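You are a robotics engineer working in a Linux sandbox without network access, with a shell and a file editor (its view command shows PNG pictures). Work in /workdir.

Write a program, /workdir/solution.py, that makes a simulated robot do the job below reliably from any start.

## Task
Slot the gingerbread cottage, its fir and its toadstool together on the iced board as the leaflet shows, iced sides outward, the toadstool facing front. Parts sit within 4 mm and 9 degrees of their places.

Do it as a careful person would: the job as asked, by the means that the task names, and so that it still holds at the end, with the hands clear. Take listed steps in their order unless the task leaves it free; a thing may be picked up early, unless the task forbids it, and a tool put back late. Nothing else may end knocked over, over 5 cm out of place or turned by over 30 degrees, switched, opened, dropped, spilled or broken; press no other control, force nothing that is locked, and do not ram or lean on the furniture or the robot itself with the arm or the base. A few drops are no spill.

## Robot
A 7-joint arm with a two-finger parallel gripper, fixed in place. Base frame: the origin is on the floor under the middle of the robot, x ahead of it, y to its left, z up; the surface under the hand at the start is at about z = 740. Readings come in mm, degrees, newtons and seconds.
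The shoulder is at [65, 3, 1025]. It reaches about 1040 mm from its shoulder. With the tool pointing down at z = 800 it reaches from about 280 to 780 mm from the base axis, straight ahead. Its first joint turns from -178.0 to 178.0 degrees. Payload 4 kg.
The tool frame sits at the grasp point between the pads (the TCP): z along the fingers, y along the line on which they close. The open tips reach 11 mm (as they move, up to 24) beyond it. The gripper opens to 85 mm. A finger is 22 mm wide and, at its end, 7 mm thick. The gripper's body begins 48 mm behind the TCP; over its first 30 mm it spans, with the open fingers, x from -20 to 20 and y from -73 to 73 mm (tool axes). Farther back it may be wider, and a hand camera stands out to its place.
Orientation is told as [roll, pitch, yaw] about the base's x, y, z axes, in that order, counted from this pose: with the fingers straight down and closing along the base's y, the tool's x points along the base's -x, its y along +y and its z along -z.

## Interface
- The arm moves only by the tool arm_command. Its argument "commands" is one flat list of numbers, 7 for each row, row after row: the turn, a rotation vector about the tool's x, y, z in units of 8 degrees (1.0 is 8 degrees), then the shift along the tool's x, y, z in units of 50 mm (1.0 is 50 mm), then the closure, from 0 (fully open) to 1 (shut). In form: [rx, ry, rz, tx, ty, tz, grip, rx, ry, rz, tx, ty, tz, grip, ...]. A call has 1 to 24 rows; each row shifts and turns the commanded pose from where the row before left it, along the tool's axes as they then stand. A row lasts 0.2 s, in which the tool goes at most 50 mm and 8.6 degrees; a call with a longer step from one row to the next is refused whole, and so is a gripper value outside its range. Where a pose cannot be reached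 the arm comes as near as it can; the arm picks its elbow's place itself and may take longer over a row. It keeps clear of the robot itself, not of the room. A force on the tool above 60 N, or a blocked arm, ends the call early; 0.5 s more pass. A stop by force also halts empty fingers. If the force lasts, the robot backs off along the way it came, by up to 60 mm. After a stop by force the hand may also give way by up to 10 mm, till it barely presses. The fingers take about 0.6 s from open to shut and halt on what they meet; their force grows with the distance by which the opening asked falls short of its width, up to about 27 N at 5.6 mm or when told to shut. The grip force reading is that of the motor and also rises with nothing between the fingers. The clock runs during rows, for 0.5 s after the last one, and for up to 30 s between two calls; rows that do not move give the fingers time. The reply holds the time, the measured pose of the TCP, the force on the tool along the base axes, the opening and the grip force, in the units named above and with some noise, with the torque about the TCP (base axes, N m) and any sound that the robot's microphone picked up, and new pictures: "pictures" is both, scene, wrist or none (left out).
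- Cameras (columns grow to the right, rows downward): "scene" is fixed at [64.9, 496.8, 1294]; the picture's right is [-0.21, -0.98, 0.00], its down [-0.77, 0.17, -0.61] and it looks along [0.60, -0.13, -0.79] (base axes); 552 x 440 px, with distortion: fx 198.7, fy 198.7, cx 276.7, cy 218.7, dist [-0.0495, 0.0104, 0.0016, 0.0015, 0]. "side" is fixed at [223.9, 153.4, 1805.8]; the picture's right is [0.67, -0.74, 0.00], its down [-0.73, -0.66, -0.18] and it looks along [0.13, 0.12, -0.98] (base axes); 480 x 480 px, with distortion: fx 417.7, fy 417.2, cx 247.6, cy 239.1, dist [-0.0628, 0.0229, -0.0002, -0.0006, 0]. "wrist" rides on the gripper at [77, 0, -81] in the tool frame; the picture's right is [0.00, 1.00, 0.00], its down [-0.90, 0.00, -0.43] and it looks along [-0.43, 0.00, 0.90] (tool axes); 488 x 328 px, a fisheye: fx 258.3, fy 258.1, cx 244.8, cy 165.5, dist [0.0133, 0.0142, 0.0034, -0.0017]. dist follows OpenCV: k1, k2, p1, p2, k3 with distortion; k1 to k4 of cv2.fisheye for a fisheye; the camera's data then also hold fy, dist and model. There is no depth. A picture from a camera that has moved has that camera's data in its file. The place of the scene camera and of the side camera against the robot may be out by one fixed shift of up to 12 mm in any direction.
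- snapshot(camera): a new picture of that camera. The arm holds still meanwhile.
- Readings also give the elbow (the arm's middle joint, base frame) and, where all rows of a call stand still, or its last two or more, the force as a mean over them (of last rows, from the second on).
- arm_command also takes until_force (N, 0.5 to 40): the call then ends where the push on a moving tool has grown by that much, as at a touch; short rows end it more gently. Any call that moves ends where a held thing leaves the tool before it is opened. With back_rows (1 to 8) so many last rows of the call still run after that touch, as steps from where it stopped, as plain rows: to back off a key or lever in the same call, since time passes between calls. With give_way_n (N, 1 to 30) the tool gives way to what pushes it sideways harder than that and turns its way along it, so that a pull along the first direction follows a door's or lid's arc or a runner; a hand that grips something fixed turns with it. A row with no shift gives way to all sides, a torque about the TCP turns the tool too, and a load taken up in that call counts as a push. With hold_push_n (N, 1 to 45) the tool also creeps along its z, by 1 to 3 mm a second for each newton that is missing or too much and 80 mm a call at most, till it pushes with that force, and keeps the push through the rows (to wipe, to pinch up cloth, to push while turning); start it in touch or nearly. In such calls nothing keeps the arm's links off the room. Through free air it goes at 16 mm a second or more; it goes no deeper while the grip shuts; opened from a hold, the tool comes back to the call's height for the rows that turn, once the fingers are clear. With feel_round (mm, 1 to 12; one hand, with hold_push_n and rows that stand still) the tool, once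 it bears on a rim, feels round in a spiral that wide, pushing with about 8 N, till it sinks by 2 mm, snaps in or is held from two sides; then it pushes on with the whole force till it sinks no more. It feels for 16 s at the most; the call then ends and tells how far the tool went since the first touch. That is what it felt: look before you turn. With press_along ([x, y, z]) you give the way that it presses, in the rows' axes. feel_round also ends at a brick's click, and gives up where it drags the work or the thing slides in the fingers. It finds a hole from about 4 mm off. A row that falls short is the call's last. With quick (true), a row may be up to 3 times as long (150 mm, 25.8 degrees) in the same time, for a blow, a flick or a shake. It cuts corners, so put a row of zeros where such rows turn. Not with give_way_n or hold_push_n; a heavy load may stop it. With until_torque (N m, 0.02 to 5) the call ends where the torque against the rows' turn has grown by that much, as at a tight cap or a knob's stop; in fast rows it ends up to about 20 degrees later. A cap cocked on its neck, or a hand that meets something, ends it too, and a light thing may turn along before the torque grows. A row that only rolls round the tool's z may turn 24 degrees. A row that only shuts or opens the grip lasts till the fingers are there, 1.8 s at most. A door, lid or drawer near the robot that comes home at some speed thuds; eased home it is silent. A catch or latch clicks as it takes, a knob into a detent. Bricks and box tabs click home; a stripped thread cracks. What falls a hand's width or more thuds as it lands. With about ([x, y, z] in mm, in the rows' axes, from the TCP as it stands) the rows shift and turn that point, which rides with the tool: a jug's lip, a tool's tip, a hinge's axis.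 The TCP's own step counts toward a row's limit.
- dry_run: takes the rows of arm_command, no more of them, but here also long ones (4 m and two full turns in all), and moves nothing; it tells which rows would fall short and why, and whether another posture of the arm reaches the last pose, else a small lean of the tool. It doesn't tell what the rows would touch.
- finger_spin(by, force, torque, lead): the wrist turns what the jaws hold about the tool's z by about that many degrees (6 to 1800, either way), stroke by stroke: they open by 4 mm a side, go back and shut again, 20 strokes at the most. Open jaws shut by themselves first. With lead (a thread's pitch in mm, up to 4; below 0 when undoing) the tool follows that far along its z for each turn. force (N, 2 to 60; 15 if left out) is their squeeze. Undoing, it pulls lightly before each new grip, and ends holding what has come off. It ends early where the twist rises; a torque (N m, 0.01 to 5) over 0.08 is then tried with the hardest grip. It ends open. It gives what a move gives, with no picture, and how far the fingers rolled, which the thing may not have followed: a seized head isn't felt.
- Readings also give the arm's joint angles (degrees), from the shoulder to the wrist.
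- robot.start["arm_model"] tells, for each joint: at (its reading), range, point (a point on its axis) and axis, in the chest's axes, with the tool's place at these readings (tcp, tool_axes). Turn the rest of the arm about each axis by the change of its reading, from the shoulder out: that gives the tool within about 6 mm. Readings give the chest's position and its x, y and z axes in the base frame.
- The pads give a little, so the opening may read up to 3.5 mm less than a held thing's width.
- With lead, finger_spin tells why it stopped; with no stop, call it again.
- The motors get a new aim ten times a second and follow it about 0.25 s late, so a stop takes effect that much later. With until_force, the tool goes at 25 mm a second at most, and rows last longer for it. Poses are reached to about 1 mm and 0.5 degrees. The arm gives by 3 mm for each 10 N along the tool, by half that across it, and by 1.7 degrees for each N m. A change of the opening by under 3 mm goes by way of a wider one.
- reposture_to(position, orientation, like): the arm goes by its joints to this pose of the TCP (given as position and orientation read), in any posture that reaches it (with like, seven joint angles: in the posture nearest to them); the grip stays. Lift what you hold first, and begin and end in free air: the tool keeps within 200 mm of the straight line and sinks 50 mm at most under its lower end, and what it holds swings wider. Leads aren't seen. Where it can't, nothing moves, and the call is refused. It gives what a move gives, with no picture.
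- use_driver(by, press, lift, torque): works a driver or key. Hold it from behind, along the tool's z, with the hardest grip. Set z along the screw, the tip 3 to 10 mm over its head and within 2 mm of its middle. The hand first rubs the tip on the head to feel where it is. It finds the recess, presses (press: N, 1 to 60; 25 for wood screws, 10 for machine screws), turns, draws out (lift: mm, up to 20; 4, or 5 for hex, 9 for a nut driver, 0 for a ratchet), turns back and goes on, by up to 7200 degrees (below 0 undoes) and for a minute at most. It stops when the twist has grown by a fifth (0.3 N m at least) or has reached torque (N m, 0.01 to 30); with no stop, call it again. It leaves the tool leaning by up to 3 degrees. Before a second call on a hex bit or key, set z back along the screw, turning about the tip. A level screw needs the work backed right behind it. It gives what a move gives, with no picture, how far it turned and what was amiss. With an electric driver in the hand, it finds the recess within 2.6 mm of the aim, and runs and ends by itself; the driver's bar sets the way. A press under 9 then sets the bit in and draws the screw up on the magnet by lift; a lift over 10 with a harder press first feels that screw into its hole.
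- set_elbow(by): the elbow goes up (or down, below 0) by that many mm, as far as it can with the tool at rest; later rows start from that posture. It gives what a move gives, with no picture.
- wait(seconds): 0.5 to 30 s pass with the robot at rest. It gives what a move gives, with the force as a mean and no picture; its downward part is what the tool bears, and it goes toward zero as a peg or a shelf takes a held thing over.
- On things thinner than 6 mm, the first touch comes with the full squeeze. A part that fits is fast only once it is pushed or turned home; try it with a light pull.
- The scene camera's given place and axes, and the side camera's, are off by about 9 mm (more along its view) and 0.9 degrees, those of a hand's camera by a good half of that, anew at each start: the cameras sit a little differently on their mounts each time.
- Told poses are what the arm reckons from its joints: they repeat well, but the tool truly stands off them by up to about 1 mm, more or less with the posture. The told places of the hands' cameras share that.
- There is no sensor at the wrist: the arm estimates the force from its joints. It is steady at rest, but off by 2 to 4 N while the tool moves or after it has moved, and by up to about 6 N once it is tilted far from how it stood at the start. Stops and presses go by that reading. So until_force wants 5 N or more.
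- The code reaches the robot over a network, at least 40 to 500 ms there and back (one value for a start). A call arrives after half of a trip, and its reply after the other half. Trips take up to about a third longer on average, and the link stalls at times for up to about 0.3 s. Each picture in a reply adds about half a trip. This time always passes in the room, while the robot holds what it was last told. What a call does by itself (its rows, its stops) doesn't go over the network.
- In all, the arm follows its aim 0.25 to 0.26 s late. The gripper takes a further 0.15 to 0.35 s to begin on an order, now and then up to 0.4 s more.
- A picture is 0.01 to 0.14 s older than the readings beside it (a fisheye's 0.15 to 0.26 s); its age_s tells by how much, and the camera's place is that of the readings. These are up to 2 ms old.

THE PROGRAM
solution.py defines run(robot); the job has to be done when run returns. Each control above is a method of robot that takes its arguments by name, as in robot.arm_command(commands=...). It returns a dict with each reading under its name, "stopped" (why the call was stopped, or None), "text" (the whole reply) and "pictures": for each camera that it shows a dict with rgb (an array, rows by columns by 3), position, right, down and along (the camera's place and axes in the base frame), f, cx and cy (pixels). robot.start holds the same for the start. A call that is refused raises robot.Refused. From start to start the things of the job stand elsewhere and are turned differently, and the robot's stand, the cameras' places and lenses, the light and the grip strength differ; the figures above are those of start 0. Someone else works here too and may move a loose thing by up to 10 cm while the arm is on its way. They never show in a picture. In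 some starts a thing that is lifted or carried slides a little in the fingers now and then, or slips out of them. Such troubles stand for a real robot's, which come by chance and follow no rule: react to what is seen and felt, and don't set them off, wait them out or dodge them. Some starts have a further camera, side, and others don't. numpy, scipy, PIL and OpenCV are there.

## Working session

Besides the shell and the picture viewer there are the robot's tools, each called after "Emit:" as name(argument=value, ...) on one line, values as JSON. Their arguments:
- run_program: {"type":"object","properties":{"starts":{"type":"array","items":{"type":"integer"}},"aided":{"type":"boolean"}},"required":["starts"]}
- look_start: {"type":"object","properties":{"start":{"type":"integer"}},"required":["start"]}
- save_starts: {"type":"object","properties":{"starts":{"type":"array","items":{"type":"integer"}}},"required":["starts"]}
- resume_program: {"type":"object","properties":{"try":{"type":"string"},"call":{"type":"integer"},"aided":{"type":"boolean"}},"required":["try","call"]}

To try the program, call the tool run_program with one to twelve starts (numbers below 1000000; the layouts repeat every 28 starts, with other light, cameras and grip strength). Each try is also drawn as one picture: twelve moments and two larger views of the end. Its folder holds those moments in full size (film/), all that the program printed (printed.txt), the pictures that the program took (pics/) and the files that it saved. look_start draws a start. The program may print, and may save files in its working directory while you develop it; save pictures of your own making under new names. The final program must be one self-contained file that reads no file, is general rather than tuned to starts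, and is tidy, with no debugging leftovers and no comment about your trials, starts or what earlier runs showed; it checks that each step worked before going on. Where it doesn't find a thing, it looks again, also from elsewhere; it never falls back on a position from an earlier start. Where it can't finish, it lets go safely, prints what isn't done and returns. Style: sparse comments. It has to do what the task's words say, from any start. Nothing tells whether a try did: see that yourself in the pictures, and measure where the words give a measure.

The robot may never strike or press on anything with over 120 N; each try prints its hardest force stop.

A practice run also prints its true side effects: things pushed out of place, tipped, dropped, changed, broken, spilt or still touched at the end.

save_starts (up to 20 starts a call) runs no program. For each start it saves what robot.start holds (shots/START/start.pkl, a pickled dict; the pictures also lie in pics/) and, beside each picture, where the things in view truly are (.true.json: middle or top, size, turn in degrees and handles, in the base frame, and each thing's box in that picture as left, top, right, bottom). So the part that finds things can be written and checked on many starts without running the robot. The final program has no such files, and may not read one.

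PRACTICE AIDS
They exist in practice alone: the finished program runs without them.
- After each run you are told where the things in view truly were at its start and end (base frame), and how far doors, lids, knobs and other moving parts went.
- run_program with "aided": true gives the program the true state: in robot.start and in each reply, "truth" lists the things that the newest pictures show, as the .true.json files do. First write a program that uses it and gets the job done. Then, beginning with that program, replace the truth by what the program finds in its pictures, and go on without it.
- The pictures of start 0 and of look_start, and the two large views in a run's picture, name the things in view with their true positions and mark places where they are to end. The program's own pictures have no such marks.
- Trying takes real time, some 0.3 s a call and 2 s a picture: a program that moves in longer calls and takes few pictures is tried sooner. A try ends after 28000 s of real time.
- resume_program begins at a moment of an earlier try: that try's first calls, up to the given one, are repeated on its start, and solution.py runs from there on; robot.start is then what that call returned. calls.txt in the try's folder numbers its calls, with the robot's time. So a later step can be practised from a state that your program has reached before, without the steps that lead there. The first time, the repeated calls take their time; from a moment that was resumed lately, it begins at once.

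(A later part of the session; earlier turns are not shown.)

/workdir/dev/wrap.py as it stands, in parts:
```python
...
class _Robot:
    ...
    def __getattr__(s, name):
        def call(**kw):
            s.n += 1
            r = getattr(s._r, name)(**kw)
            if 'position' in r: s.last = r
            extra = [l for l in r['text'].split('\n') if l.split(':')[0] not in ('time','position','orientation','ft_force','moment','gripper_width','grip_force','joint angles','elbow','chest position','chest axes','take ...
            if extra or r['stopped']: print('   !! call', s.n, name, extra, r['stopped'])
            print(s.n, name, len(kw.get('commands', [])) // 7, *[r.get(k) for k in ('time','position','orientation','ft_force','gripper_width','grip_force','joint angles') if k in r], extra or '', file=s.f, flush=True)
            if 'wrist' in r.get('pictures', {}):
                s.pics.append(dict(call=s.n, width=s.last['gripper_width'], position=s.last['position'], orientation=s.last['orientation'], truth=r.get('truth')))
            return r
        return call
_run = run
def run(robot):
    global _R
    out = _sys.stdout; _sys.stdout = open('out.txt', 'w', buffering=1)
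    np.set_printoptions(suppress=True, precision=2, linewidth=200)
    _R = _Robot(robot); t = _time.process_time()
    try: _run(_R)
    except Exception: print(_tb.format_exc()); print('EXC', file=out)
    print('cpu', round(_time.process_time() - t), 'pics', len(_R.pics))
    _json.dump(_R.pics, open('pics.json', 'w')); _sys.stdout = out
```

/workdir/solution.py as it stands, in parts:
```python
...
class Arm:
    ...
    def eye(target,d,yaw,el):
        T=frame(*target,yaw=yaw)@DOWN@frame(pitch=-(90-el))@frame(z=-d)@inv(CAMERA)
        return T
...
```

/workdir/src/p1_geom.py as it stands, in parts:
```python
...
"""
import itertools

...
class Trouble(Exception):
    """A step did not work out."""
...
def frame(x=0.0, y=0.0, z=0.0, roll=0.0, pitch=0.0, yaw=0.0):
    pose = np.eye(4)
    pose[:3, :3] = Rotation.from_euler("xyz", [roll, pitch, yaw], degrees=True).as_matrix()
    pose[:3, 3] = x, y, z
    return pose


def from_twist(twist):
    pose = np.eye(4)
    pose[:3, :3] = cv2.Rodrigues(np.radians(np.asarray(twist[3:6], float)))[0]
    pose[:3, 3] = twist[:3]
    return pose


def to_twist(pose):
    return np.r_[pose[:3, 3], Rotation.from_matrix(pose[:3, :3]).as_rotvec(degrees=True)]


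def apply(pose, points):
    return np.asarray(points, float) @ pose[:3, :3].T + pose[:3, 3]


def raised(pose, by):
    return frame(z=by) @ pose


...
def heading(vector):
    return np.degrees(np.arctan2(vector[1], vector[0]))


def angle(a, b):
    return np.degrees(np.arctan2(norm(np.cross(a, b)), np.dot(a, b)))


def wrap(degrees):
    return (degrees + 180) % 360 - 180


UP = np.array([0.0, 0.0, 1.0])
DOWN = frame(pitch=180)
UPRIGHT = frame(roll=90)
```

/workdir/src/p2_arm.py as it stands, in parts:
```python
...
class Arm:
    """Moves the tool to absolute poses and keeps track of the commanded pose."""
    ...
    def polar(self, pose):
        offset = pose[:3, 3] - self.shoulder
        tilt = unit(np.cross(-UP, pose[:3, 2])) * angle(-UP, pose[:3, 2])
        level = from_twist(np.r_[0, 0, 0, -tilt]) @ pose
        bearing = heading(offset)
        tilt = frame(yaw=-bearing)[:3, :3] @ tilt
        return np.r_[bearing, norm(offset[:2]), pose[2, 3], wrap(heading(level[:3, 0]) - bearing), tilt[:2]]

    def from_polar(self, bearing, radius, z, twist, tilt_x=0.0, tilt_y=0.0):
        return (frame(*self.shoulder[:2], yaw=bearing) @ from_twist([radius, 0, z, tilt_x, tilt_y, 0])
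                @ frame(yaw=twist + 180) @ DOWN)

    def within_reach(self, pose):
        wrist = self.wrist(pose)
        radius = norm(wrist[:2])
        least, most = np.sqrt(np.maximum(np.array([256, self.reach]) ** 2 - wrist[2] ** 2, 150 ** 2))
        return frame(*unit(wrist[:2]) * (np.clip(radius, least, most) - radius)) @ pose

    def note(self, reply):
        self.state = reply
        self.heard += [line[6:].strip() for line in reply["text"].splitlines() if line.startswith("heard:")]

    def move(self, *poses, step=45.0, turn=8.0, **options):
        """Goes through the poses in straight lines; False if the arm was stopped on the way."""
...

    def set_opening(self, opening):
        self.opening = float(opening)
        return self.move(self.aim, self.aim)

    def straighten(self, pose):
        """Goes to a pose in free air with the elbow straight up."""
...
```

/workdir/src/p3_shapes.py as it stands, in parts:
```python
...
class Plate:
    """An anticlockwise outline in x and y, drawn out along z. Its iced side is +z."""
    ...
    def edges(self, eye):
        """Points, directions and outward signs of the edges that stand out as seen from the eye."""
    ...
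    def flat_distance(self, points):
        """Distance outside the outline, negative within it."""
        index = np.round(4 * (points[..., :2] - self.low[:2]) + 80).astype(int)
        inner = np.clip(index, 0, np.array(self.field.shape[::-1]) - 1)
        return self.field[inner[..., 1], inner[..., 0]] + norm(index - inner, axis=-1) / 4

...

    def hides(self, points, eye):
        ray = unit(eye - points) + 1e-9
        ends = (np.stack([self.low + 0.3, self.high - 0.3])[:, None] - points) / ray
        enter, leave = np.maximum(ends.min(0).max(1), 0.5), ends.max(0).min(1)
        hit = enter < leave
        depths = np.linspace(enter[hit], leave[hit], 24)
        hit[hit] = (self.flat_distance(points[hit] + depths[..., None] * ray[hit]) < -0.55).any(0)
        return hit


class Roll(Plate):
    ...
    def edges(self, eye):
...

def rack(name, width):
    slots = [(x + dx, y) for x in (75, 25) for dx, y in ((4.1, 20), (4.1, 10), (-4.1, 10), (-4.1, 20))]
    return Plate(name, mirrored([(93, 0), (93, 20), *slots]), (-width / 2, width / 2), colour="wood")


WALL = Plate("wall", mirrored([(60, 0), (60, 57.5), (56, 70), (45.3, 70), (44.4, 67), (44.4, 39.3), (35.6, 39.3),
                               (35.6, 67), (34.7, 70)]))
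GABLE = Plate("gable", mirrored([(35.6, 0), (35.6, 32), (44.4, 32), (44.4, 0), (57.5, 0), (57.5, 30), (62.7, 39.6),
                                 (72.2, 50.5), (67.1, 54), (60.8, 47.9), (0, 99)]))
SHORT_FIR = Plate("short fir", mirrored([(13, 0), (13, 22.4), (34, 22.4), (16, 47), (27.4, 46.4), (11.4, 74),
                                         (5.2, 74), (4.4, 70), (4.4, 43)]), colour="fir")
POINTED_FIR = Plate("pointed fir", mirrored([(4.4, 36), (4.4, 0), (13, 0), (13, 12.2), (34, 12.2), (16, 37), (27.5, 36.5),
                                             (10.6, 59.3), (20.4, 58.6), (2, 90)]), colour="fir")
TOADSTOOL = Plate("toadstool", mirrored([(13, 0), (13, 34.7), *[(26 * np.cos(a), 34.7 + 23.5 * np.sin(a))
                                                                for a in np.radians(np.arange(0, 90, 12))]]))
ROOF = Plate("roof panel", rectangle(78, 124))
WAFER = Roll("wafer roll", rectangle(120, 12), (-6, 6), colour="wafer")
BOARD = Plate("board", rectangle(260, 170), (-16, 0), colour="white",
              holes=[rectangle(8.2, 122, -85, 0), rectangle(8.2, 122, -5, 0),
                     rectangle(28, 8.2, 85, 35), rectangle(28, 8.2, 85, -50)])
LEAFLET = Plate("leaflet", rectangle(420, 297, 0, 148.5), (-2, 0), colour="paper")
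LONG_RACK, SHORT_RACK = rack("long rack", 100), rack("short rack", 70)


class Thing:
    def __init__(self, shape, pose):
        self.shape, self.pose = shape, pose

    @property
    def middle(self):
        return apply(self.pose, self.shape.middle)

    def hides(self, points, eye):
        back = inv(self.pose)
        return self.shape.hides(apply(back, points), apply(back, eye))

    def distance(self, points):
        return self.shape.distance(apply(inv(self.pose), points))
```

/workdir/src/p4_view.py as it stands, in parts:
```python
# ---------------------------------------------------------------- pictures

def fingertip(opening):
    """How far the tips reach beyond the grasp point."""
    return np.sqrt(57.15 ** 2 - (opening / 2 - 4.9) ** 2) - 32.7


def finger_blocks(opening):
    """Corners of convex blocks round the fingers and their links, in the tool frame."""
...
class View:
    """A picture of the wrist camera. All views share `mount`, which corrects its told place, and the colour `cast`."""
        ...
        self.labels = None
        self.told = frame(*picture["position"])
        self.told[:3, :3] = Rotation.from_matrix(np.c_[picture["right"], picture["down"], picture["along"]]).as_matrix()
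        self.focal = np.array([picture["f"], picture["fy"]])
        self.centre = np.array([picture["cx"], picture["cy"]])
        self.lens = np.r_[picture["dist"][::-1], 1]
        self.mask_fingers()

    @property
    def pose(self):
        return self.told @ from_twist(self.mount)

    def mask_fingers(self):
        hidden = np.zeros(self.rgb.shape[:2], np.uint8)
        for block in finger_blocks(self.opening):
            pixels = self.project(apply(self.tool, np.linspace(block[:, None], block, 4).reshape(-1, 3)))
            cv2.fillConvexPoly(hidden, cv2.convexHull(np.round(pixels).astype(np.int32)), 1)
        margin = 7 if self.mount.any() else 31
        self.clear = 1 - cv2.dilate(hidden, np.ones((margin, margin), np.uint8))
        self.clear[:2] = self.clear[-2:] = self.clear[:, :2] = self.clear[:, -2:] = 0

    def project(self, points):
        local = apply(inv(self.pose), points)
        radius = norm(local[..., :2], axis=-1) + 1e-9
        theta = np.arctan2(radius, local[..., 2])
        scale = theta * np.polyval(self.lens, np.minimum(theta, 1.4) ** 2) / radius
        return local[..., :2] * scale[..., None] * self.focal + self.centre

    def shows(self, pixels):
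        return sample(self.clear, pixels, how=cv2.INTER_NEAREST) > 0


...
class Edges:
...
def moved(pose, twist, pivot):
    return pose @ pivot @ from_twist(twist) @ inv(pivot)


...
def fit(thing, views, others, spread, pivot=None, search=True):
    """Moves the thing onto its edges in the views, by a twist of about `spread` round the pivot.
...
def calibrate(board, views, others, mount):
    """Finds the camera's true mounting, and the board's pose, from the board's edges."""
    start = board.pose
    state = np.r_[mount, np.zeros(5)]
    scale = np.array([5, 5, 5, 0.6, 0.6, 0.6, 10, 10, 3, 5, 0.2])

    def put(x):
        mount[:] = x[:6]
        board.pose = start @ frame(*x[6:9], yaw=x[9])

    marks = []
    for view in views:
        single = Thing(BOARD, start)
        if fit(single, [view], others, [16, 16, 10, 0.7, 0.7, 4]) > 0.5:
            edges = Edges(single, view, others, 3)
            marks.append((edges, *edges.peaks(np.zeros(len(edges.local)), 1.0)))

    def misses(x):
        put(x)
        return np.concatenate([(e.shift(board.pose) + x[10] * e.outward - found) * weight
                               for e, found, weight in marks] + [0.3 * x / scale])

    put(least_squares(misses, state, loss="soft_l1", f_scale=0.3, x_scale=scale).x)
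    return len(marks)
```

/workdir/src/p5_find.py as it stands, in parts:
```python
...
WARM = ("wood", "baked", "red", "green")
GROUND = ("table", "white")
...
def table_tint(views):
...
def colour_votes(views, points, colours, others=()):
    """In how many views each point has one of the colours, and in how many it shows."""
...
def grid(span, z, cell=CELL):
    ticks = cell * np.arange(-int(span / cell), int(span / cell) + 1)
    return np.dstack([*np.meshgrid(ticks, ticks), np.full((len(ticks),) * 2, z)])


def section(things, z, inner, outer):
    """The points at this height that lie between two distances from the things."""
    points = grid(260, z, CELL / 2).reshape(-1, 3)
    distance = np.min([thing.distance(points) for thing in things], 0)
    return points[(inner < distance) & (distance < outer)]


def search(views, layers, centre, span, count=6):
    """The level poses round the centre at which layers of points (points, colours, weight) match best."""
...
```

```bash
cd /workdir && export OMP_NUM_THREADS=1 && cat >> src/p5_find.py <<'E'
def signature(things):
    """The layers of colour by which a thing, with what stands on it, is known from above."""
    shape, z = things[0].shape, things[0].middle[2]
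    if shape is LEAFLET:
        return [(section(things, TABLE + 15, -9, 3), "white", 1), (section(things, TABLE + 70, -9, 3), "white", 0.5),
                (np.array([(x, -12, TABLE) for x in range(-210, 211, 3)]), "table", 1),
                (np.array([(x, y, TABLE + 20) for x in (-222, 222) for y in range(26)]), "table", 1)]
    top = UP * (0.3 if shape is WAFER else 1) * (things[0].points[:, 2].max() - z)
    inside = section(things[:1], z, -99, -1.5) + top
    ring = section(things[:1], z, *((5, 15) if shape is BOARD else (3, 9))) + top
    layers = [(inside, {BOARD: "white", WAFER: "wood"}.get(shape, WARM), 1),
              (ring, "table" if shape is BOARD else GROUND, 1)]
    if shape is ROOF:
        layers.append((grid(4, z + 13, 1).reshape(-1, 3), "red", 0.5))
    if shape is SHORT_RACK:
        layers.append((inside, ("wood", "green"), 0.5))
    if len(things) > 1:
        layers.append((section(things[1:], z + 45, -99, 0), ("baked", "red", "green"), len(things) / 4))
    return [layer for layer in layers if len(layer[0])]


E
python - <<'E'
s=open('src/p3_shapes.py').read()
s=s.replace('''    def hides(self, points, eye):
        back = inv(self.pose)''','''    @property
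    def points(self):
        return apply(self.pose, self.shape.samples[0])

    def hides(self, points, eye):
        back = inv(self.pose)''')
s=s.replace('''def rack(name, width):''','''class Panel(Plate):
    """A plate with a gumdrop on the middle of its iced side."""
    GUMDROP = np.array([0, 0, 11.5])

    def distance(self, points):
        return np.minimum(super().distance(points), norm(points - self.GUMDROP, axis=-1) - 8)


def rack(name, width):''').replace('ROOF = Plate(','ROOF = Panel(')
s=s.replace('''    def __init__(self, shape, pose):
        self.shape, self.pose = shape, pose
''','''    """A shape at a pose. Its base is the rack or the board that it stands in, if any."""

    def __init__(self, shape, pose, base=None):
        self.shape, self.pose, self.base = shape, pose, base
''')
s=s.replace('''class Thing:''','''TABLE = 740.0
RACK_SLOTS = [frame(x, 10, pitch=-90) for x in (-75, -25, 25, 75)]
RACKED = {LONG_RACK: (WALL, WALL, GABLE, GABLE), SHORT_RACK: (None, TOADSTOOL, SHORT_FIR, POINTED_FIR)}


class Thing:''').replace('''rack("short rack", 70)


TABLE''','''rack("short rack", 70)

TABLE''')
open('src/p3_shapes.py','w').write(s)

s=open('src/p2_arm.py').read()
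s=s.replace('''    def set_opening(self, opening):''','''    def settle(self, goal, points, tolerance=0.2):
        """Comes at the goal anew until the points, given in the tool frame, land where they should."""
        sway = np.random.default_rng(0)
        for attempt in range(12):
            miss = apply(inv(goal) @ self.pose, points) - points
            error = norm(miss * [0.4, 1, 0.3], axis=1).max()
            if error < tolerance * (1 + attempt / 8):
                break
            aside = raised(goal, 8) @ from_twist(sway.choice([-1, 1], 6) * sway.uniform(0.6, 1.6, 6))
            self.move(aside, aside, goal, goal, goal)
        print('      settle', attempt, round(error, 2), to_twist(inv(goal) @ self.pose))  # DEV

    def set_opening(self, opening):''')
open('src/p2_arm.py','w').write(s)

s=open('src/p4_view.py').read()
s=s.replace('''    put(least_squares(misses, state, loss="soft_l1", f_scale=0.3, x_scale=scale).x)
    return len(marks)
''','''    if len(marks) < 4:
        return False
    state = least_squares(misses, state, loss="soft_l1", f_scale=0.3, x_scale=scale).x
    print('calibrate', len(marks), state, np.mean(abs(misses(state)) < 0.6))  # DEV
    return np.mean(abs(misses(state)) < 0.6) > 0.88
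''').replace('''from the board's edges."""''','''from the board's edges. False if they disagree."""''')
open('src/p4_view.py','w').write(s)
E
cat > src/p6_scene.py <<'E'
# ---------------------------------------------------------------- the scene

CAMERA = frame(77, 0, -81, pitch=-25.6)
SURE = 0.55


@functools.lru_cache
def hand_spheres(opening):
    """Centres in the tool frame and radii of spheres that cover the fingers, the hand and its camera."""
    fingers = np.vstack([np.linspace(block[:, None], block, 7).reshape(-1, 3) for block in finger_blocks(opening)])
    fingers = fingers[np.unique(np.round(fingers / 7), axis=0, return_index=True)[1]]
    fingers = np.vstack([fingers, *finger_blocks(opening)])
    body = [(82, 0, -92, 33), (50, 0, -120, 33), (55, 25, -160, 22), (55, -25, -160, 22)]
    body += [(0, 0, z, 48) for z in range(-130, -330, -30)]
    spheres = np.vstack([np.c_[fingers, np.zeros(len(fingers))], body])
    return spheres[:, :3], spheres[:, 3]


def level_fit(thing, views, others, shift, turn, lift=0.3, tilt=0.2, search=True):
    """Fits a thing that can shift along the table and turn about the vertical."""
    pivot = inv(thing.pose) @ frame(*thing.pose[:3, 3])
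    return fit(thing, views, others, [shift, shift, lift, tilt, tilt, turn], pivot, search)


class Scene:
    """Knows where things are, keeps that up to date by looking, and moves the hand among them."""

    def __init__(self, arm):
        self.arm = arm
        self.mount, self.cast = np.zeros(6), np.zeros(2)
        self.things, self.overview = [], []
        self.board = self.held = self.grip = None

    def on(self, base):
        return [thing for thing in self.things if thing.base is base]

    def clearance(self, tool, opening, things=None):
        """The least gap between the hand, with what it holds, and the things."""
        points, radii = hand_spheres(round(opening))
        if self.held:
            load = apply(inv(self.grip), self.held.shape.samples[0])
            points, radii = np.vstack([points, load]), np.r_[radii, np.zeros(len(load))]
        points = apply(tool, points)
        gap = min(40, (points[:, 2] - radii).min() - TABLE + 8)
        for thing in self.things if things is None else things:
            near = norm(points - thing.middle, axis=1) - radii < gap + norm(thing.shape.high - thing.shape.middle)
            if near.any() and thing is not self.held:
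                margin = 15 if thing.shape is LEAFLET else 0
                gap = min(gap, (thing.distance(points[near]) - radii[near]).min() - margin)
        return gap

    def go(self, goal):
        """Takes the lowest way to the goal that keeps clear of everything."""
        arm = self.arm
        needed = min(20, *(self.clearance(pose, arm.opening) - 2 for pose in (arm.aim, goal)))
        best = -np.inf, None
        for height in (0, 160, 220, 280, 340, 400):
            route = arm.route(goal, TABLE + height)
            halves = [a @ from_twist(to_twist(inv(a) @ b) / 2) for a, b in zip([arm.aim] + route, route)]
            gap = min(self.clearance(pose, arm.opening) for pose in route + halves)
            if gap > best[0] + 1:
                best = gap, route
            if gap >= needed:
                break
        if best[0] < needed: print('      tight route', best[0], needed)  # DEV
        if not arm.move(*best[1], goal, goal):
            raise Trouble("the arm was held up on its way")

    def look(self):
        picture = self.arm.robot.snapshot(camera="wrist")["pictures"]["wrist"]
        if self.held:
            self.held.pose = self.arm.pose @ inv(self.grip)
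        _dev_look(self)  # DEV
        return View(picture, self.arm.pose, self.arm.width, self.mount, self.cast)

    def look_at(self, target, yaws, elevation, distance):
        """A view of the target, from as near to one of these sides as the arm comfortably gets."""
        options = []
        for yaw, aside, slope, farther in itertools.product(yaws, range(-180, 180, 15), range(45, 100, 8), (0, 40, 90)):
            tool = (frame(*target, yaw=yaw + aside) @ DOWN @ frame(pitch=slope - 90)
                    @ frame(z=-distance - farther) @ inv(CAMERA))
            options.append(((aside / 40) ** 2 + ((slope - elevation) / 15) ** 2 + farther / 40, tool))
        best = np.inf, None
        for cost, tool in sorted(options, key=lambda option: option[0]):
            if cost < best[0]:
                near = self.arm.within_reach(tool)
                cost += self.arm.strain(near) + (norm(near - tool) / 40) ** 2
                cost += abs(self.arm.polar(near)[3] - self.arm.polar(self.arm.aim)[3]) / 400
            if cost < best[0]:
                cost += 3 * max(0, 30 - self.clearance(near, self.arm.opening))
            if cost < best[0]:
                best = cost, near
        self.go(best[1])
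        return self.look()

    def look_round(self, target, distance=330, start=0):
        bearing = heading(target - self.arm.shoulder)
        return [self.look_at(target, [bearing + start + yaw], 78, distance) for yaw in (80, 180, 280)]

    def sweep(self, shift=0):
        """Views of all of the table that is within reach."""
        arm, views = self.arm, []
        for radius, twist, bearings in ((560, 90, (90, 60, 30, 0, -30)), (380, -90, (-40, -5, 30, 65))):
            for bearing in bearings:
                self.go(arm.from_polar(bearing + shift, radius, TABLE + 350, -twist if shift else twist) @ frame(pitch=12))
                views.append(self.look())
        return views

    def find(self, views, groups, centre, span):
        """The best match in the views for one of the groups of things, which are given round the origin."""
        best = 0, None
        for group in groups:
            shape = group[0].shape
            found = search(views, signature(group), centre, span)
            for (score, place), turn in itertools.product(found, (0, 180) if shape is BOARD or group[1:] else (0,)):
                things = [Thing(t.shape, place @ frame(yaw=turn) @ t.pose) for t in group]
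                first, start = things[0], things[0].pose
                core = (first.points + first.middle) / 2
                if score < found[0][0] - 0.15 or any(np.mean(t.distance(core) < 0) > 0.3 for t in self.things):
                    continue
                near = sorted(views, key=lambda view: -view.shows(view.project(first.points)).mean()
                              / norm(first.middle - view.pose[:3, 3]))[:3]
                others = self.things + things
                if self.mount.any():
                    match = level_fit(first, near, others, 8, 5, *((7, 8) if shape is WAFER else (1, 0.5)))
                else:
                    match = level_fit(first, near[:1], others, 20, 5, 18, 0.7)
                print('   find', shape.name, first.middle, round(score, 2), round(match, 2))  # DEV
                if score > 0.5 and (match > 0.45 or shape is LEAFLET) and score + match > best[0]:
                    best = score + match, [first.pose] + [first.pose @ inv(start) @ t.pose for t in things[1:]]
        return best[1]

    def discover(self, *groups):
        """Finds a thing anywhere on the table, if need be in a new sweep."""
        for shift in (0, 15, -15):
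            if shift:
                self.overview = self.sweep(shift)
            poses = self.find(self.overview, groups, self.arm.from_polar(30, 380, 0, 0)[:3, 3], 720)
            if poses:
                self.things.append(Thing(groups[0][0].shape, poses[0]))
                return self.things[-1]
        raise Trouble(f"the {groups[0][0].shape.name} is nowhere to be seen")

    def survey(self):
        arm = self.arm
        arm.move(raised(arm.aim, max(0, TABLE + 350 - arm.aim[2, 3])))
        arm.straighten(arm.from_polar(arm.polar(arm.aim)[0], 400, TABLE + 350, 90))
        self.overview = self.sweep()
        self.cast[:] = table_tint(self.overview)
        self.board = self.discover([Thing(BOARD, frame(z=TABLE + 16))])
        leaflet = self.find(self.overview, [[Thing(LEAFLET, frame(z=TABLE, roll=62))]], self.board.middle, 400)
        self.things += [Thing(LEAFLET, pose) for pose in leaflet or ()]
        self.calibrate()
        racks = []
        for shape, fill in ((SHORT_RACK, ()), (LONG_RACK, RACK_SLOTS)):
            pose = frame(z=TABLE) @ UPRIGHT
            racks.append(self.discover([Thing(shape, pose)] + [Thing(WALL, pose @ slot) for slot in fill]))
        for shape in (ROOF, ROOF):
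            self.discover(*lying(shape))
        for rack in racks:
            self.take_stock(rack)
        self.discover(*lying(WAFER))

    def calibrate(self):
        for attempt in range(3):
            middle = self.board.pose[:3, 3]
            bearing = heading(middle - self.arm.shoulder) + 180 + 10 * attempt
            views = [self.look_at(middle + apply(frame(yaw=bearing + yaw), [0, aside, 0]), [bearing + yaw], slope, distance)
                     for yaw, slope, distance, aside in ((-100, 61, 210, 70), (-50, 85, 280, -70), (0, 53, 260, 0),
                                                         (50, 85, 210, 70), (100, 61, 280, -70), (90, 69, 190, 0))]
            if calibrate(self.board, views, self.things, self.mount):
                for view in self.overview:
                    view.mask_fingers()
                return
            self.mount[:] = 0
            self.find_again(self.board)
        raise Trouble("the pictures of the board do not agree")

    def take_stock(self, rack):
        """Finds which part stands in which slot of a rack, and which way its icing faces."""
        for attempt in range(3):
            along = heading(rack.pose[:3, 0]) + 15 * attempt
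            views = [self.look_at(rack.middle + 30 * UP, [along + yaw, along - yaw], slope, 240)
                     for yaw, slope in ((40, 53), (90, 77), (140, 53))]
            trials = {}
            for slot, shape in itertools.product(range(4), set(RACKED[rack.shape]) - {None}):
                part = Thing(shape, rack.pose @ RACK_SLOTS[slot], rack)
                trials[slot, shape] = fit(part, views, [rack], [6, 0.5, 3, 3, 2, 0.3]), part
            order = max(itertools.permutations(RACKED[rack.shape]),
                        key=lambda shapes: sum(trials[key][0] for key in enumerate(shapes) if key[1]))
            parts = [trials[key][1] for key in enumerate(order) if key[1]]
            matches = [fit(part, views, parts + [rack], [3, 0.5, 2, 3, 1, 0.3]) for part in parts]
            print('stock', {(k[0], k[1].name): round(v[0], 2) for k, v in trials.items()}, np.array(matches))  # DEV
            if min(matches) > SURE:
                self.things += parts
                level_fit(rack, views, parts, 3, 2)
                for part in parts:
                    self.face_icing(part, views)
                return
            self.find_again(rack)
        raise Trouble(f"the parts in the {rack.shape.name} cannot be made out")

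    def face_icing(self, part, views):
        """Turns the part's frame so that its z points out of the side that shows icing."""
        face = grid(100, 3.6).reshape(-1, 3)
        face = face[part.shape.flat_distance(face) < -4]
        sides, iced = (part.pose, part.pose @ frame(pitch=180)), []
        for pose in sides:
            facing = [view for view in views if angle(pose[:3, 2], view.pose[:3, 3] - part.middle) < 76]
            plain, seen = colour_votes(facing, apply(pose, face), "baked", self.things)
            iced.append((seen.sum() - plain.sum() + 6) / (seen.sum() + 40))
        print('   icing', part.shape.name, np.array(iced), round(angle(sides[int(np.argmax(iced))][:3, 2], self.arm.shoulder - part.middle)))  # DEV
        part.pose = sides[int(np.argmax(iced))]

    def find_again(self, thing):
        """Looks for a thing that has left its place: near it, and then everywhere."""
        members = [thing] + self.on(thing)
        groups = [[Thing(t.shape, frame(*-thing.middle[:2]) @ t.pose) for t in members]]
        if thing.shape not in (BOARD, *RACKED):
            groups = groups[:thing.shape not in (ROOF, WAFER)] + lying(thing.shape)
        centre = np.r_[thing.middle[:2], TABLE]
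        for span in (160, 720):
            views = self.look_round(centre) if span < 200 else self.sweep()
            everything, self.things = self.things, [t for t in self.things if t not in members]
            poses = self.find(views, groups, centre, span)
            self.things = everything
            if poses:
                for member, pose in zip(members, poses):
                    member.pose = pose
                thing.base = None
                return
        raise Trouble(f"the {thing.shape.name} is nowhere to be seen")

    def refit_base(self, base, views, shift=3.0, turn=1.5):
        """Corrects the pose of a rack or the board, and with it what stands in it. False if it is not there."""
        trial = Thing(base.shape, base.pose)
        match = level_fit(trial, views, [t for t in self.things if t is not base], shift, turn, 0.4, 0.15)
        print('      base', base.shape.name, round(match, 2), to_twist(inv(base.pose) @ trial.pose))  # DEV
        if match > SURE:
            for thing in self.on(base) + [base]:
                thing.pose = trial.pose @ inv(base.pose) @ thing.pose
        return match > SURE

    def refit(self, part, views, play=1.0):
        """Corrects the pose of a part. False if it is not there."""
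        spread = {ROOF: [4, 4, 1, 1.5, 1.5, 4], WAFER: [5, 5, 3, 0, 4, 4]}.get(part.shape, [3, 1, 2, 4, 2, 1])
        trial = Thing(part.shape, part.pose)
        match = fit(trial, views, [t for t in self.things if t is not part], play * np.array(spread))
        print('      refit', part.shape.name, len(views), round(match, 2), to_twist(inv(part.pose) @ trial.pose))  # DEV
        if match > SURE:
            part.pose = trial.pose
        return match > SURE

    def examine(self, part):
        """Measures the pose of a part from two sides, and follows it if it has moved. Returns the views."""
        for attempt in range(4):
            along = heading(part.pose[:3, 0]) + 10 * attempt
            views = [self.look_at(part.middle, [along + yaw, along + yaw + 180], 61, 190) for yaw in (55, -35)]
            if part.base and not self.refit_base(part.base, views) and not self.refit(part, views):
                self.find_again(part.base)
            elif self.refit(part, views) or self.refit(part, views, 4):
                return views
            else:
                self.find_again(part)
        raise Trouble(f"the {part.shape.name} cannot be made out")


def lying(shape):
    """The ways in which a loose part can lie on the table or on the board."""
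    sides = (0,) if shape in (ROOF, WAFER) else (0, 180)
    return [[Thing(shape, frame(z=level + shape.high[2], roll=roll) @ frame(*-shape.middle))]
            for level in (TABLE, TABLE + 16) for roll in sides[:1]]


E
cat > src/p7_task.py <<'E'
# ---------------------------------------------------------------- building

# Places in the board's frame: the slots for the fir and the toadstool lie toward +x, the front is -y.
COTTAGE = frame(x=-45)
PLACES = {
    WALL: [COTTAGE @ frame(yaw=yaw) @ frame(y=-40, z=-10) @ UPRIGHT for yaw in (-90, 90)],
    GABLE: [COTTAGE @ frame(yaw=yaw) @ frame(y=-40) @ UPRIGHT for yaw in (0, 180)],
    ROOF: [COTTAGE @ frame(yaw=yaw) @ frame(33.2, 0, 75.7, pitch=40) for yaw in (0, 180)],
    WAFER: [COTTAGE @ frame(z=106, yaw=90)],
    SHORT_FIR: [frame(85, 35, -10) @ UPRIGHT],
    POINTED_FIR: [frame(85, 35, 0, yaw=90) @ UPRIGHT],
    TOADSTOOL: [frame(85, -50, -10) @ UPRIGHT],
}
# How far above its place a part meets the slot that takes it.
ENTRY = {WALL: 10, GABLE: 30, ROOF: 8, WAFER: 3, SHORT_FIR: 10, POINTED_FIR: 33, TOADSTOOL: 10}
# Heights on a standing part at which the pads may take it, best first.
PINCH = {WALL: (59,), GABLE: (77, 84), SHORT_FIR: (49, 59), POINTED_FIR: (78,), TOADSTOOL: (42,)}
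WIDTH = {ROOF: 16.0, WAFER: 12.0}


def half_turns(shape):
    """The turns that leave a part looking the same."""
    turn = frame(yaw=180) if shape in (ROOF, WAFER) else frame(pitch=180) if shape.colour == "fir" else None
    return [np.eye(4)] + ([] if turn is None else [turn])


def grips(part):
    """Ways to hold a part: a cost, and the tool's pose in the part's frame."""
    shape = part.shape
    for yaw, tilt in itertools.product((0, 180), (0, -10, 10, -20, 20, -30, 30)):
        corner = 11 * abs(np.sin(np.radians(tilt)))
        if shape is ROOF:
            spots = [(0, frame(*Panel.GUMDROP), 6 - corner)] if abs(tilt) <= 20 else []
        elif shape is WAFER:
            spots = [(abs(x) / 10 + abs(tilt), frame(x), 4 - corner) for x in (0, -15, 15, -30, 30) if abs(tilt) <= 10]
        else:
            spots = [(rank, frame(y=y) @ inv(UPRIGHT), 11 - corner * (shape is POINTED_FIR))
                     for rank, y in enumerate(PINCH[shape])]
        for cost, spot, bite in spots:
            yield (cost + (tilt / 15) ** 2,
                   spot @ frame(yaw=yaw) @ DOWN @ frame(pitch=tilt) @ frame(z=bite - fingertip(WIDTH.get(shape, 7))))


class Builder:
    def __init__(self, robot):
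        self.arm = Arm(robot)
        self.scene = Scene(self.arm)
        self.placed = {}

    def effort(self, tool, opening, things, rise):
        strain = max(self.arm.strain(pose) for pose in (tool, tool @ frame(z=-rise)))
        gap = self.scene.clearance(tool, opening, things)
        return strain + (angle(tool[:3, 2], -UP) / 20) ** 2 + max(0, 8 - gap) / 2 + 15 * max(0, 1 - gap)

    def plan(self, part, goals):
        """The easiest grip and goal, and by how much the part has to lean in its slot to be within reach."""
        others = [t for t in self.scene.things if t is not part]
        opening = WIDTH.get(part.shape, 7) + 13
        leans = (0, -2, 2, -4, 4, -5, 5, -6, 6, -7, 7) if part.base and part.base.shape in RACKED else (0,)
        options = []
        for cost, grip in grips(part):
            taking, lean = min((self.effort(part.pose @ frame(roll=lean) @ grip, opening, others, 14) + 3 * abs(lean), lean)
                               for lean in leans)
            for (key, goal), turn in itertools.product(goals.items(), half_turns(part.shape)):
                putting = self.effort(goal @ turn @ grip, opening, others, 50)
                options.append((cost + taking + putting, grip, lean, key, turn))
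        best = min(options, key=lambda option: option[0])
        print('   plan', round(best[0], 1), 'lean', best[2], best[3], 'pick', self.arm.polar(part.pose @ best[1]), 'put', self.arm.polar(goals[best[3]] @ best[4] @ best[1]))  # DEV
        return best[1:]

    def squeeze(self, width):
        """Shuts the fingers in one stroke to just under the width; a harder grip would break the part."""
        arm, opening = self.arm, self.arm.opening
        for short in (1.0, 1.4):
            arm.set_opening(width - short)
            arm.note(arm.robot.wait(seconds=0.5))
            print('      squeeze', width - short, arm.width, arm.state['grip_force'])  # DEV
            if arm.state["grip_force"] > 2.5 and abs(arm.width - width) < 1.5:
                return True
            arm.set_opening(opening)
        return False

    def pick(self, part, goals):
        """Takes the part up. Returns the key of the goal that the grip is meant for, and the part's turn there."""
        arm, scene = self.arm, self.scene
        width = WIDTH.get(part.shape, 7.0)
        views = scene.examine(part)
        grip, lean, key, turn = self.plan(part, goals)
        above = frame(z=-45 if part.shape in PINCH else -30)
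        arm.opening = width + 13 + 2.5 * abs(lean)
        scene.go(arm.within_reach(part.pose @ frame(roll=lean) @ grip @ above))
        view = scene.look()
        if not (scene.refit(part, [view], 0.5) and scene.refit(part, views + [view], 0.5)):
            raise Trouble(f"the {part.shape.name} has moved")
        tool = part.pose @ frame(roll=lean) @ grip
        outline = apply(inv(grip), part.shape.samples[0])
        arm.settle(arm.within_reach(tool @ above), outline, 0.5)
        if not arm.move(tool @ frame(z=-20), tool, tool, step=10, until_force=8):
            raise Trouble(f"the fingers met something at the {part.shape.name}")
        scene.look()  # DEV
        offset = to_twist(inv(part.pose @ frame(roll=lean)) @ arm.pose @ inv(grip))
        if not self.squeeze(width):
            raise Trouble(f"the fingers got no hold of the {part.shape.name}")
        kept = [1, 1, 0, 0, 0, 1] if part.shape in PINCH else [1, 0, 1, 0, 1, 1]
        print('      offset', offset, 'force', arm.state['ft_force'])  # DEV
        scene.held, scene.grip, part.base = part, from_twist(offset * kept) @ grip, None
        out = (part.pose @ frame(roll=lean))[:3, 1] if part.shape in PINCH else UP
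        arm.move(frame(*14 * out) @ tool, step=4)
        arm.move(arm.within_reach(frame(*60 * out) @ tool), step=20)
        return key, turn

    def gauge(self, view):
        """Measures how the held part sits in the fingers."""
        scene, part = self.scene, self.scene.held
        if self.arm.state["grip_force"] < 1.2:
            raise Trouble(f"the {part.shape.name} slipped out of the fingers")
        pads = scene.grip @ frame(z=14)
        trial = Thing(part.shape, part.pose)
        spread = [0.3, 0.5, 0.3, 0.4, 0.3, 0.4] if part.shape in PINCH else [1.5, 0.5, 1, 3, 5, 5]
        match = fit(trial, [view], [t for t in scene.things if t is not part], spread, pads)
        print('      gauge', round(match, 2), to_twist(inv(part.pose @ pads) @ trial.pose @ pads), self.arm.width, self.arm.state['grip_force'])  # DEV
        wide = Thing(part.shape, part.pose); m2 = fit(wide, [view], [t for t in scene.things if t is not part], np.maximum(spread, [6, 0, 6, 0, 10, 0]), pads)  # DEV
        print('       wide', round(m2, 2), to_twist(inv(part.pose @ pads) @ wide.pose @ pads))  # DEV
        if match > SURE:
            scene.grip, part.pose = inv(trial.pose) @ self.arm.pose, trial.pose

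    def lower(self, seat, way, entry):
        """Lowers the held part in small steps. Returns the height over its seat at which it met resistance."""
        arm, rest = self.arm, []
        heights = np.r_[entry + 3, np.arange(entry + 1.5, max(entry - 8, 1), -1.5)]
        for height in np.r_[heights, np.linspace(heights[-1], 0.3, int(np.ceil(heights[-1] / 2.5)) + 1)[1:]]:
            pose = frame(*height * way) @ seat
            arm.move(pose, pose, pose)
            push = np.dot(arm.state["ft_force"], way)
            print('        h %.1f' % height, arm.state['ft_force'], arm.state['grip_force'], to_twist(inv(pose) @ arm.pose))  # DEV
            if len(rest) > 1 and push - np.median(rest[1:][-3:]) > 2.5:
                return height
            rest.append(push)
        return 0.0

    def put(self, place):
        """Sets the held part into its place on the board and lets go."""
        arm, scene, part = self.arm, self.scene, self.scene.held
        entry = ENTRY[part.shape]
        for attempt, (along, across) in enumerate(((0, 0), (0, 0.6), (0, -0.6), (1.2, 0), (-1.2, 0), (0, 0))):
            for _ in range(3):
                goal = scene.board.pose @ place
                way = goal[:3, 2] if part.shape is ROOF else UP
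                if attempt == 0:
                    scene.go(frame(*way * (entry + 45)) @ goal @ scene.grip)
                    view = scene.look()
                    self.gauge(view)
                    if not scene.refit_base(scene.board, [view]):
                        scene.find_again(scene.board)
                        continue
                break
            goal = scene.board.pose @ place
            over = frame(*way * (entry + 6))
            arm.move(*[over @ goal @ scene.grip] * 3, step=12)
            view = scene.look()
            self.gauge(view)
            scene.refit_base(scene.board, [view], 1.5, 0.7)
            nudge = frame(along, 0, across) if part.shape in PINCH else frame(x=-0.8 * (part.shape is ROOF))
            seat = scene.board.pose @ place @ nudge @ scene.grip
            arm.settle(over @ seat, apply(inv(scene.grip), part.shape.samples[0]), 0.2 if part.shape in PINCH else 0.4)
            left = self.lower(seat, way, entry)
            if left < 2.5:
                break
            print('   BLOCKED', left)  # DEV
        else:
            raise Trouble(f"the {part.shape.name} does not go into its place")
        scene.look()  # DEV
        self.let_go()
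        part.pose, part.base = scene.board.pose @ place, scene.board

    def let_go(self):
        arm, scene = self.arm, self.scene
        arm.set_opening(WIDTH.get(scene.held.shape, 7) + 11)
        scene.held.pose, scene.held = arm.pose @ inv(scene.grip), None
        arm.move(arm.within_reach(arm.aim @ frame(z=-50)), step=15)
        arm.opening = 85.0

    def misfit(self, part, place):
        """How far a part is from a place, in mm and degrees."""
        goal = self.scene.board.pose @ place
        shift = norm(part.middle - apply(goal, part.shape.middle))
        if part.shape is WAFER:
            return shift, min(angle(part.pose[:3, 0], side * goal[:3, 0]) for side in (-1, 1))
        return shift, min(norm(to_twist(inv(goal @ turn) @ part.pose)[3:]) for turn in half_turns(part.shape))

    def fit_part(self, shape):
        scene = self.scene
        part = min((t for t in scene.things if t.shape is shape and t not in self.placed.values()),
                   key=lambda t: norm(t.middle - self.arm.shoulder))
        print('==', shape.name, 'call', _R.n)  # DEV
        goals = {i: scene.board.pose @ place for i, place in enumerate(PLACES[shape]) if (shape, i) not in self.placed}
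        key, turn = self.pick(part, goals)
        self.arm.move(self.arm.aim, self.arm.aim)
        self.gauge(scene.look())
        scene.grip = turn @ scene.grip
        self.put(PLACES[shape][key])
        scene.examine(part)
        print('   RESULT', shape.name, np.array(self.misfit(part, PLACES[shape][key])), to_twist(inv(scene.board.pose @ PLACES[shape][key]) @ part.pose))  # DEV
        self.placed[shape, key] = part

    def build(self):
        self.scene.survey()
        for shape, places in PLACES.items():
            for _ in places:
                self.fit_part(shape)


def run(robot):
    builder = Builder(robot)
    builder.build()
E
sed -i 's/^import itertools/import functools\nimport itertools/' src/p1_geom.py
python - <<'E'
s=open('/workdir/dev/wrap.py').read()
s=s.replace("_run = run\n","""_LOOKS = []
def _dev_look(scene):
    _LOOKS.append(dict(mount=scene.mount.tolist(), things=[(t.shape.name, t.pose.tolist(), t is scene.held) for t in scene.things]))
    print('      [pic %d call %d]' % (len(_LOOKS) - 1, _R.n))
_run = run
""").replace("    _json.dump(_R.pics,","    _json.dump(_LOOKS, open('looks.json', 'w'))\n    _json.dump(_R.pics,")
open('/workdir/dev/wrap.py','w').write(s)
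E
cat > build.sh <<'E'
#!/bin/bash
cd /workdir; cat src/p*.py "$@" dev/wrap.py > solution.py; python -m pyflakes solution.py 2>/dev/null; python -c "import ast;ast.parse(open('/workdir/solution.py').read())"
E
chmod +x build.sh; ./build.sh; python --version; wc -l solution.py
```

```text
Python 3.13.15
1171 solution.py
```

Emit:
run_program(starts=[6])

```text
start 6: the program ran to its end; ended at 294 s after 149 calls; force stops 0; side effects: gb wall broken; picture: runs/012_start6/film.png
truly, at the start (base frame, mm): iced cottage board middle [503.0, 140.0, 748.0], turned 86.0 degrees; gingerbread wall middle [374.0, 484.0, 785.0], turned -89.0 degrees; gingerbread gable middle [474.0, 486.0, 799.0], turned -89.0 degrees; gingerbread roof panel middle [329.0, 36.0, 751.0], turned 15.0 degrees; gingerbread wall middle [424.0, 485.0, 785.0], turned -89.0 degrees; gingerbread gable middle [524.0, 487.0, 799.0], turned -89.0 degrees; gingerbread roof panel middle [622.0, -171.0, 751.0], turned 18.0 degrees; wafer roll middle [477.0, -85.0, 746.0], turned -167.0 degrees; toadstool biscuit middle [423.0, -169.0, 779.0], turned -101.0 degrees; short fir biscuit middle [473.0, -178.0, 787.0], turned -101.0 degrees; pointed fir biscuit middle [522.0, -187.0, 795.0], turned -101.0 degrees; short biscuit rack middle [448.0, -173.0, 750.0], turned -101.0 degrees; cottage leaflet middle [736.0, 210.0, 873.0], turned -90.0 degrees
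truly, at the end (base frame, mm): iced cottage board middle [503.0, 140.0, 748.0], turned 86.0 degrees; gingerbread wall middle [499.0, 138.0, 791.0], turned 176.0 degrees; gingerbread gable middle [474.0, 486.0, 799.0], turned -89.0 degrees; gingerbread roof panel middle [329.0, 36.0, 751.0], turned 15.0 degrees; gingerbread wall middle [-10801.0, 2696.0, -59965.0], turned -89.0 degrees; gingerbread gable middle [524.0, 487.0, 799.0], turned -89.0 degrees; gingerbread roof panel middle [622.0, -171.0, 751.0], turned 18.0 degrees; wafer roll middle [477.0, -85.0, 746.0], turned -167.0 degrees; toadstool biscuit middle [423.0, -169.0, 779.0], turned -101.0 degrees; short fir biscuit middle [473.0, -178.0, 787.0], turned -101.0 degrees; pointed fir biscuit middle [522.0, -187.0, 795.0], turned -101.0 degrees; long biscuit rack middle [449.0, 485.0, 750.0], turned -89.0 degrees; cottage leaflet middle [736.0, 210.0, 873.0], turned -90.0 degrees
EXC
```

```bash
cd /workdir
grep -v "\[pic" runs/012_start6/out.txt | cut -c1-220
```

```text
   find board [505.1  142.98 746.26] 0.97 0.96
   find board [504.94 142.95 746.96] 0.97 0.54
   find board [507.92 191.9  747.68] 0.83 0.37
   find board [507.93 191.79 747.42] 0.83 0.45
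   find board [498.61 131.2  747.85] 0.82 0.58
   find board [496.35  92.02 748.46] 0.82 0.37
   find leaflet [707.19 209.82 868.08] 0.92 0.95
   find leaflet [703.4  221.8  880.73] 0.83 0.71
   find leaflet [491.85 175.06 856.55] 0.82 0.54
   find leaflet [489.4  129.53 854.08] 0.82 0.5
   find leaflet [492.01 175.27 855.58] 0.82 0.49
   find leaflet [532.47 142.52 862.32] 0.81 0.31
calibrate 6 [ 2.02 -1.55 -3.02 -0.44  0.04  0.41 -1.9   2.95  1.75 -0.35  0.2 ] 0.926829268292683
   find short rack [ 448.04 -172.51  749.47] 0.76 0.9
   find short rack [ 478.21 -178.19  749.65] 0.7 0.59
   find short rack [ 426.34 -168.5   749.63] 0.68 0.63
   find short rack [ 617.45 -155.38  748.83] 0.63 0.49
   find short rack [330.2   51.29 749.79] 0.63 0.46
   find short rack [ 519.87 -185.93  750.02] 0.62 0.61
   find long rack [449.14 486.82 749.77] 0.71 0.76
   find long rack [449.12 486.83 749.73] 0.71 0.76
   find long rack [449.04 452.52 748.5 ] 0.65 0.5
   find long rack [449.04 452.53 748.5 ] 0.65 0.49
   find long rack [446.28 518.8  749.78] 0.64 0.55
   find long rack [446.32 518.89 749.75] 0.64 0.54
   find long rack [498.74 487.96 749.33] 0.6 0.6
   find long rack [498.7  487.95 749.32] 0.6 0.61
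   find long rack [395.8  485.63 750.04] 0.6 0.53
   find long rack [395.8  485.63 750.04] 0.6 0.53
   find roof panel [ 621.35 -170.44  743.6 ] 0.89 0.88
   find roof panel [329.75  37.21 742.98] 0.88 0.9
   find roof panel [ 619.22 -164.58  757.86] 0.73 0.5
   find roof panel [333.61  34.61 757.37] 0.65 0.6
   find roof panel [ 621.35 -170.44  743.6 ] 0.89 0.88
   find roof panel [ 619.22 -164.58  757.86] 0.73 0.5
   find roof panel [333.61  34.61 757.37] 0.65 0.6
stock {(0, 'toadstool'): 0.48, (0, 'short fir'): 0.28, (0, 'pointed fir'): 0.85, (1, 'toadstool'): 0.41, (1, 'short fir'): 0.86, (1, 'pointed fir'): 0.43, (2, 'toadstool'): 0.85, (2, 'short fir'): 0.37, (2, 'pointed fir'
   icing pointed fir [0.15 0.9 ] 28
   icing short fir [0.67 0.67] 149
   icing toadstool [0.05 0.15] 35
stock {(0, 'gable'): 0.84, (0, 'wall'): 0.33, (1, 'gable'): 0.88, (1, 'wall'): 0.37, (2, 'gable'): 0.32, (2, 'wall'): 0.9, (3, 'gable'): 0.31, (3, 'wall'): 0.91} [0.88 0.88 0.91 0.93]
   icing gable [0.15 0.32] 48
   icing gable [0.05 0.28] 51
   icing wall [0.01 0.25] 55
   icing wall [0.01 0.15] 59
   find wafer roll [477.13 -84.08 749.41] 0.94 0.96
   find wafer roll [448.87 -91.03 751.16] 0.82 0.72
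   find wafer roll [508.69 -76.94 750.4 ] 0.82 0.67
   find wafer roll [477.02 -84.13 749.82] 0.73 0.97
   find wafer roll [507.43 -77.36 751.49] 0.68 0.67
   find wafer roll [-326.97  139.8   760.95] 0.65 0.72
   find wafer roll [446.31 -91.25 750.26] 0.63 0.7
   find wafer roll [529.86 -72.12 752.17] 0.61 0.53
== wall call 45
      base long rack 0.89 [ 1.74 -0.13 -0.21 -0.03 -0.17 -0.01]
      refit wall 2 0.92 [ 0.24  0.23 -2.29  0.42  0.14  0.05]
   plan 0.0 lean 0 1 pick [ 57.19 576.7  822.24  33.96  -0.11  -0.2 ] put [ 17.16 462.16 818.46 -21.13  -0.26  -0.02]
      refit wall 1 0.85 [-0.05 -0.02 -0.03 -0.24  0.12  0.03]
      refit wall 3 0.93 [ 0.03  0.04  0.05  0.19 -0.08 -0.05]
      settle 11 1.43 [ 2.06 -1.38 -1.34 -0.15  0.17  0.09]
      squeeze 6.0 6.8 3.8
      offset [-2.36  1.44  0.42  0.15 -0.09 -0.17] force [0.7, -0.7, 0.1]
      gauge 0.87 [-0.12 -0.77 -0.04 -0.16 -0.02  0.06] 6.8 3.7
       wide 0.83 [-0.42 -0.79  0.21 -0.14 -0.09  0.07]
      gauge 0.82 [-0.17  0.51 -0.26 -0.2  -0.15  0.14] 6.8 4.0
       wide 0.93 [-2.    0.43  0.56 -0.02 -0.32  0.1 ]
      base board 0.97 [-0.1  -0.13  0.12  0.02 -0.09 -0.01]
      gauge 0.57 [-0.12  0.43 -0.23 -0.02 -0.16  0.14] 6.8 3.3
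       wide 0.77 [ 1.63  0.37 -4.14 -0.06  2.92  0.08]
      base board 0.97 [-0.16  0.02  0.25  0.05 -0.08  0.02]
      settle 11 2.79 [-1.94 -2.43 -0.47  0.19 -0.15  0.29]
        h 13.0 [0.4, 0.7, -0.2] 3.2 [-1.65 -2.55 -0.27  0.19 -0.15  0.29]
        h 11.5 [0.4, 0.6, 0.6] 3.6 [-1.8  -1.64  0.53  0.19 -0.15  0.29]
        h 10.0 [1.1, 1.0, 1.9] 4.0 [-1.6  -1.75 -0.07  0.19 -0.05  0.29]
        h 8.5 [0.9, 0.8, 3.7] 3.5 [-1.58 -1.76 -1.57  0.19 -0.05  0.29]
        h 7.0 [0.8, 0.6, 3.8] 3.5 [-1.49 -1.86 -1.37  0.19 -0.05  0.29]
        h 5.5 [1.7, -0.3, 3.8] 3.4 [-1.39 -1.97 -2.07  0.19  0.05  0.29]
        h 4.0 [0.7, 0.8, 3.6] 3.5 [-1.3  -2.08 -1.96  0.19 -0.05  0.29]
        h 2.5 [1.3, 1.3, 3.7] 3.8 [-1.41 -2.17 -1.67  0.19  0.05  0.29]
        h 0.3 [0.5, 1.8, 2.9] 3.5 [-1.3  -1.98 -1.46  0.19 -0.05  0.29]
      base board 0.89 [-0.07  0.04 -0.22 -0.   -0.09 -0.04]
      refit wall 2 0.51 [ 3.2  -1.26  1.41  1.33 -0.21  0.02]
      refit wall 2 0.41 [4.37 4.13 2.72 1.87 1.52 1.75]
   find wall [501.1  136.72 782.2 ] 0.77 0.53
   find wall [475.9  138.81 782.52] 0.72 0.4
   find wall [527.42 134.58 781.63] 0.7 0.35
   find wall [439.48 140.66 781.7 ] 0.62 0.25
   find wall [672.39 125.7  743.66] 0.62 0.23
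   find wall [664.2  156.73 743.51] 0.58 0.18
   find wall [504.15 152.37 759.  ] 0.64 0.23
   find wall [353.69  72.8  758.6 ] 0.62 0.38
   find wall [672.44 127.99 760.11] 0.62 0.26
   find wall [477.28 129.86 758.77] 0.62 0.28
   find wall [525.11 127.   758.12] 0.61 0.31
   find wall [461.85 156.19 759.86] 0.6 0.2
      refit wall 2 0.52 [ 2.32 -0.65  0.25  2.14 -0.22 -0.03]
      refit wall 2 0.55 [ 2.37  1.56 -0.17  3.64 -0.28 -0.27]
   find wall [500.89 137.2  783.6 ] 0.79 0.55
   find wall [476.53 139.03 783.86] 0.72 0.46
   find wall [527.32 134.54 781.75] 0.69 0.39
   find wall [649.4  121.66 743.51] 0.61 0.19
   find wall [496.35 128.63 759.51] 0.64 0.22
   find wall [353.39  73.34 758.8 ] 0.63 0.35
   find wall [659.84 126.55 759.66] 0.62 0.25
   find wall [480.44 163.4  759.17] 0.62 0.24
   find wall [526.98 150.58 758.6 ] 0.62 0.3
   find wall [359.04  46.02 759.75] 0.61 0.37
      refit wall 2 0.55 [ 2.4  -0.72 -0.99  3.55 -0.08  0.06]
      refit wall 2 0.91 [2.49 6.95 1.36 0.38 0.05 0.13]
   RESULT wall [10.32  0.14] [ 3.29  9.39  2.74 -0.06  0.12 -0.04]
== wall call 123
      base long rack 0.82 [-0.97 -0.01  0.36  0.01 -0.05  0.03]
      refit wall 2 0.95 [ 0.21  0.43 -0.98 -0.03  0.19 -0.03]
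   plan 3.4 lean 0 0 pick [  53.25  606.34  822.36 -142.07    0.14   -0.02] put [  7.31 439.66 818.56 -11.31   0.02  -0.05]
      refit wall 1 0.99 [ 0.07 -0.06  0.32 -0.12 -0.07 -0.02]
      refit wall 3 0.96 [-0.06 -0.08 -0.27  0.16  0.03  0.  ]
      settle 11 1.93 [-1.9  -1.26 -2.48  0.06 -0.38  0.14]
      squeeze 6.0 7.1 0.9
   !! call 147 arm_command ['heard: crash', 'stopped in row 1: the held thing left the tool; the commanded pose is now the measured one'] stopped in row 1: the held thing left the tool; the commanded pose is now the meas
      squeeze 5.6 5.6 0.0
Traceback (most recent call last):
  File "solution.py", line 1167, in run
    try: _run(_R)
         ~~~~^^^^
  File "solution.py", line 1136, in run
    builder.build()
    ~~~~~~~~~~~~~^^
  File "solution.py", line 1131, in build
    self.fit_part(shape)
    ~~~~~~~~~~~~~^^^^^^^
  File "solution.py", line 1118, in fit_part
    key, turn = self.pick(part, goals)
                ~~~~~~~~~^^^^^^^^^^^^^
  File "solution.py", line 1024, in pick
    raise Trouble(f"the fingers got no hold of the {part.shape.name}")
<run_path>.Trouble: the fingers got no hold of the wall

cpu 33 pics 45
```

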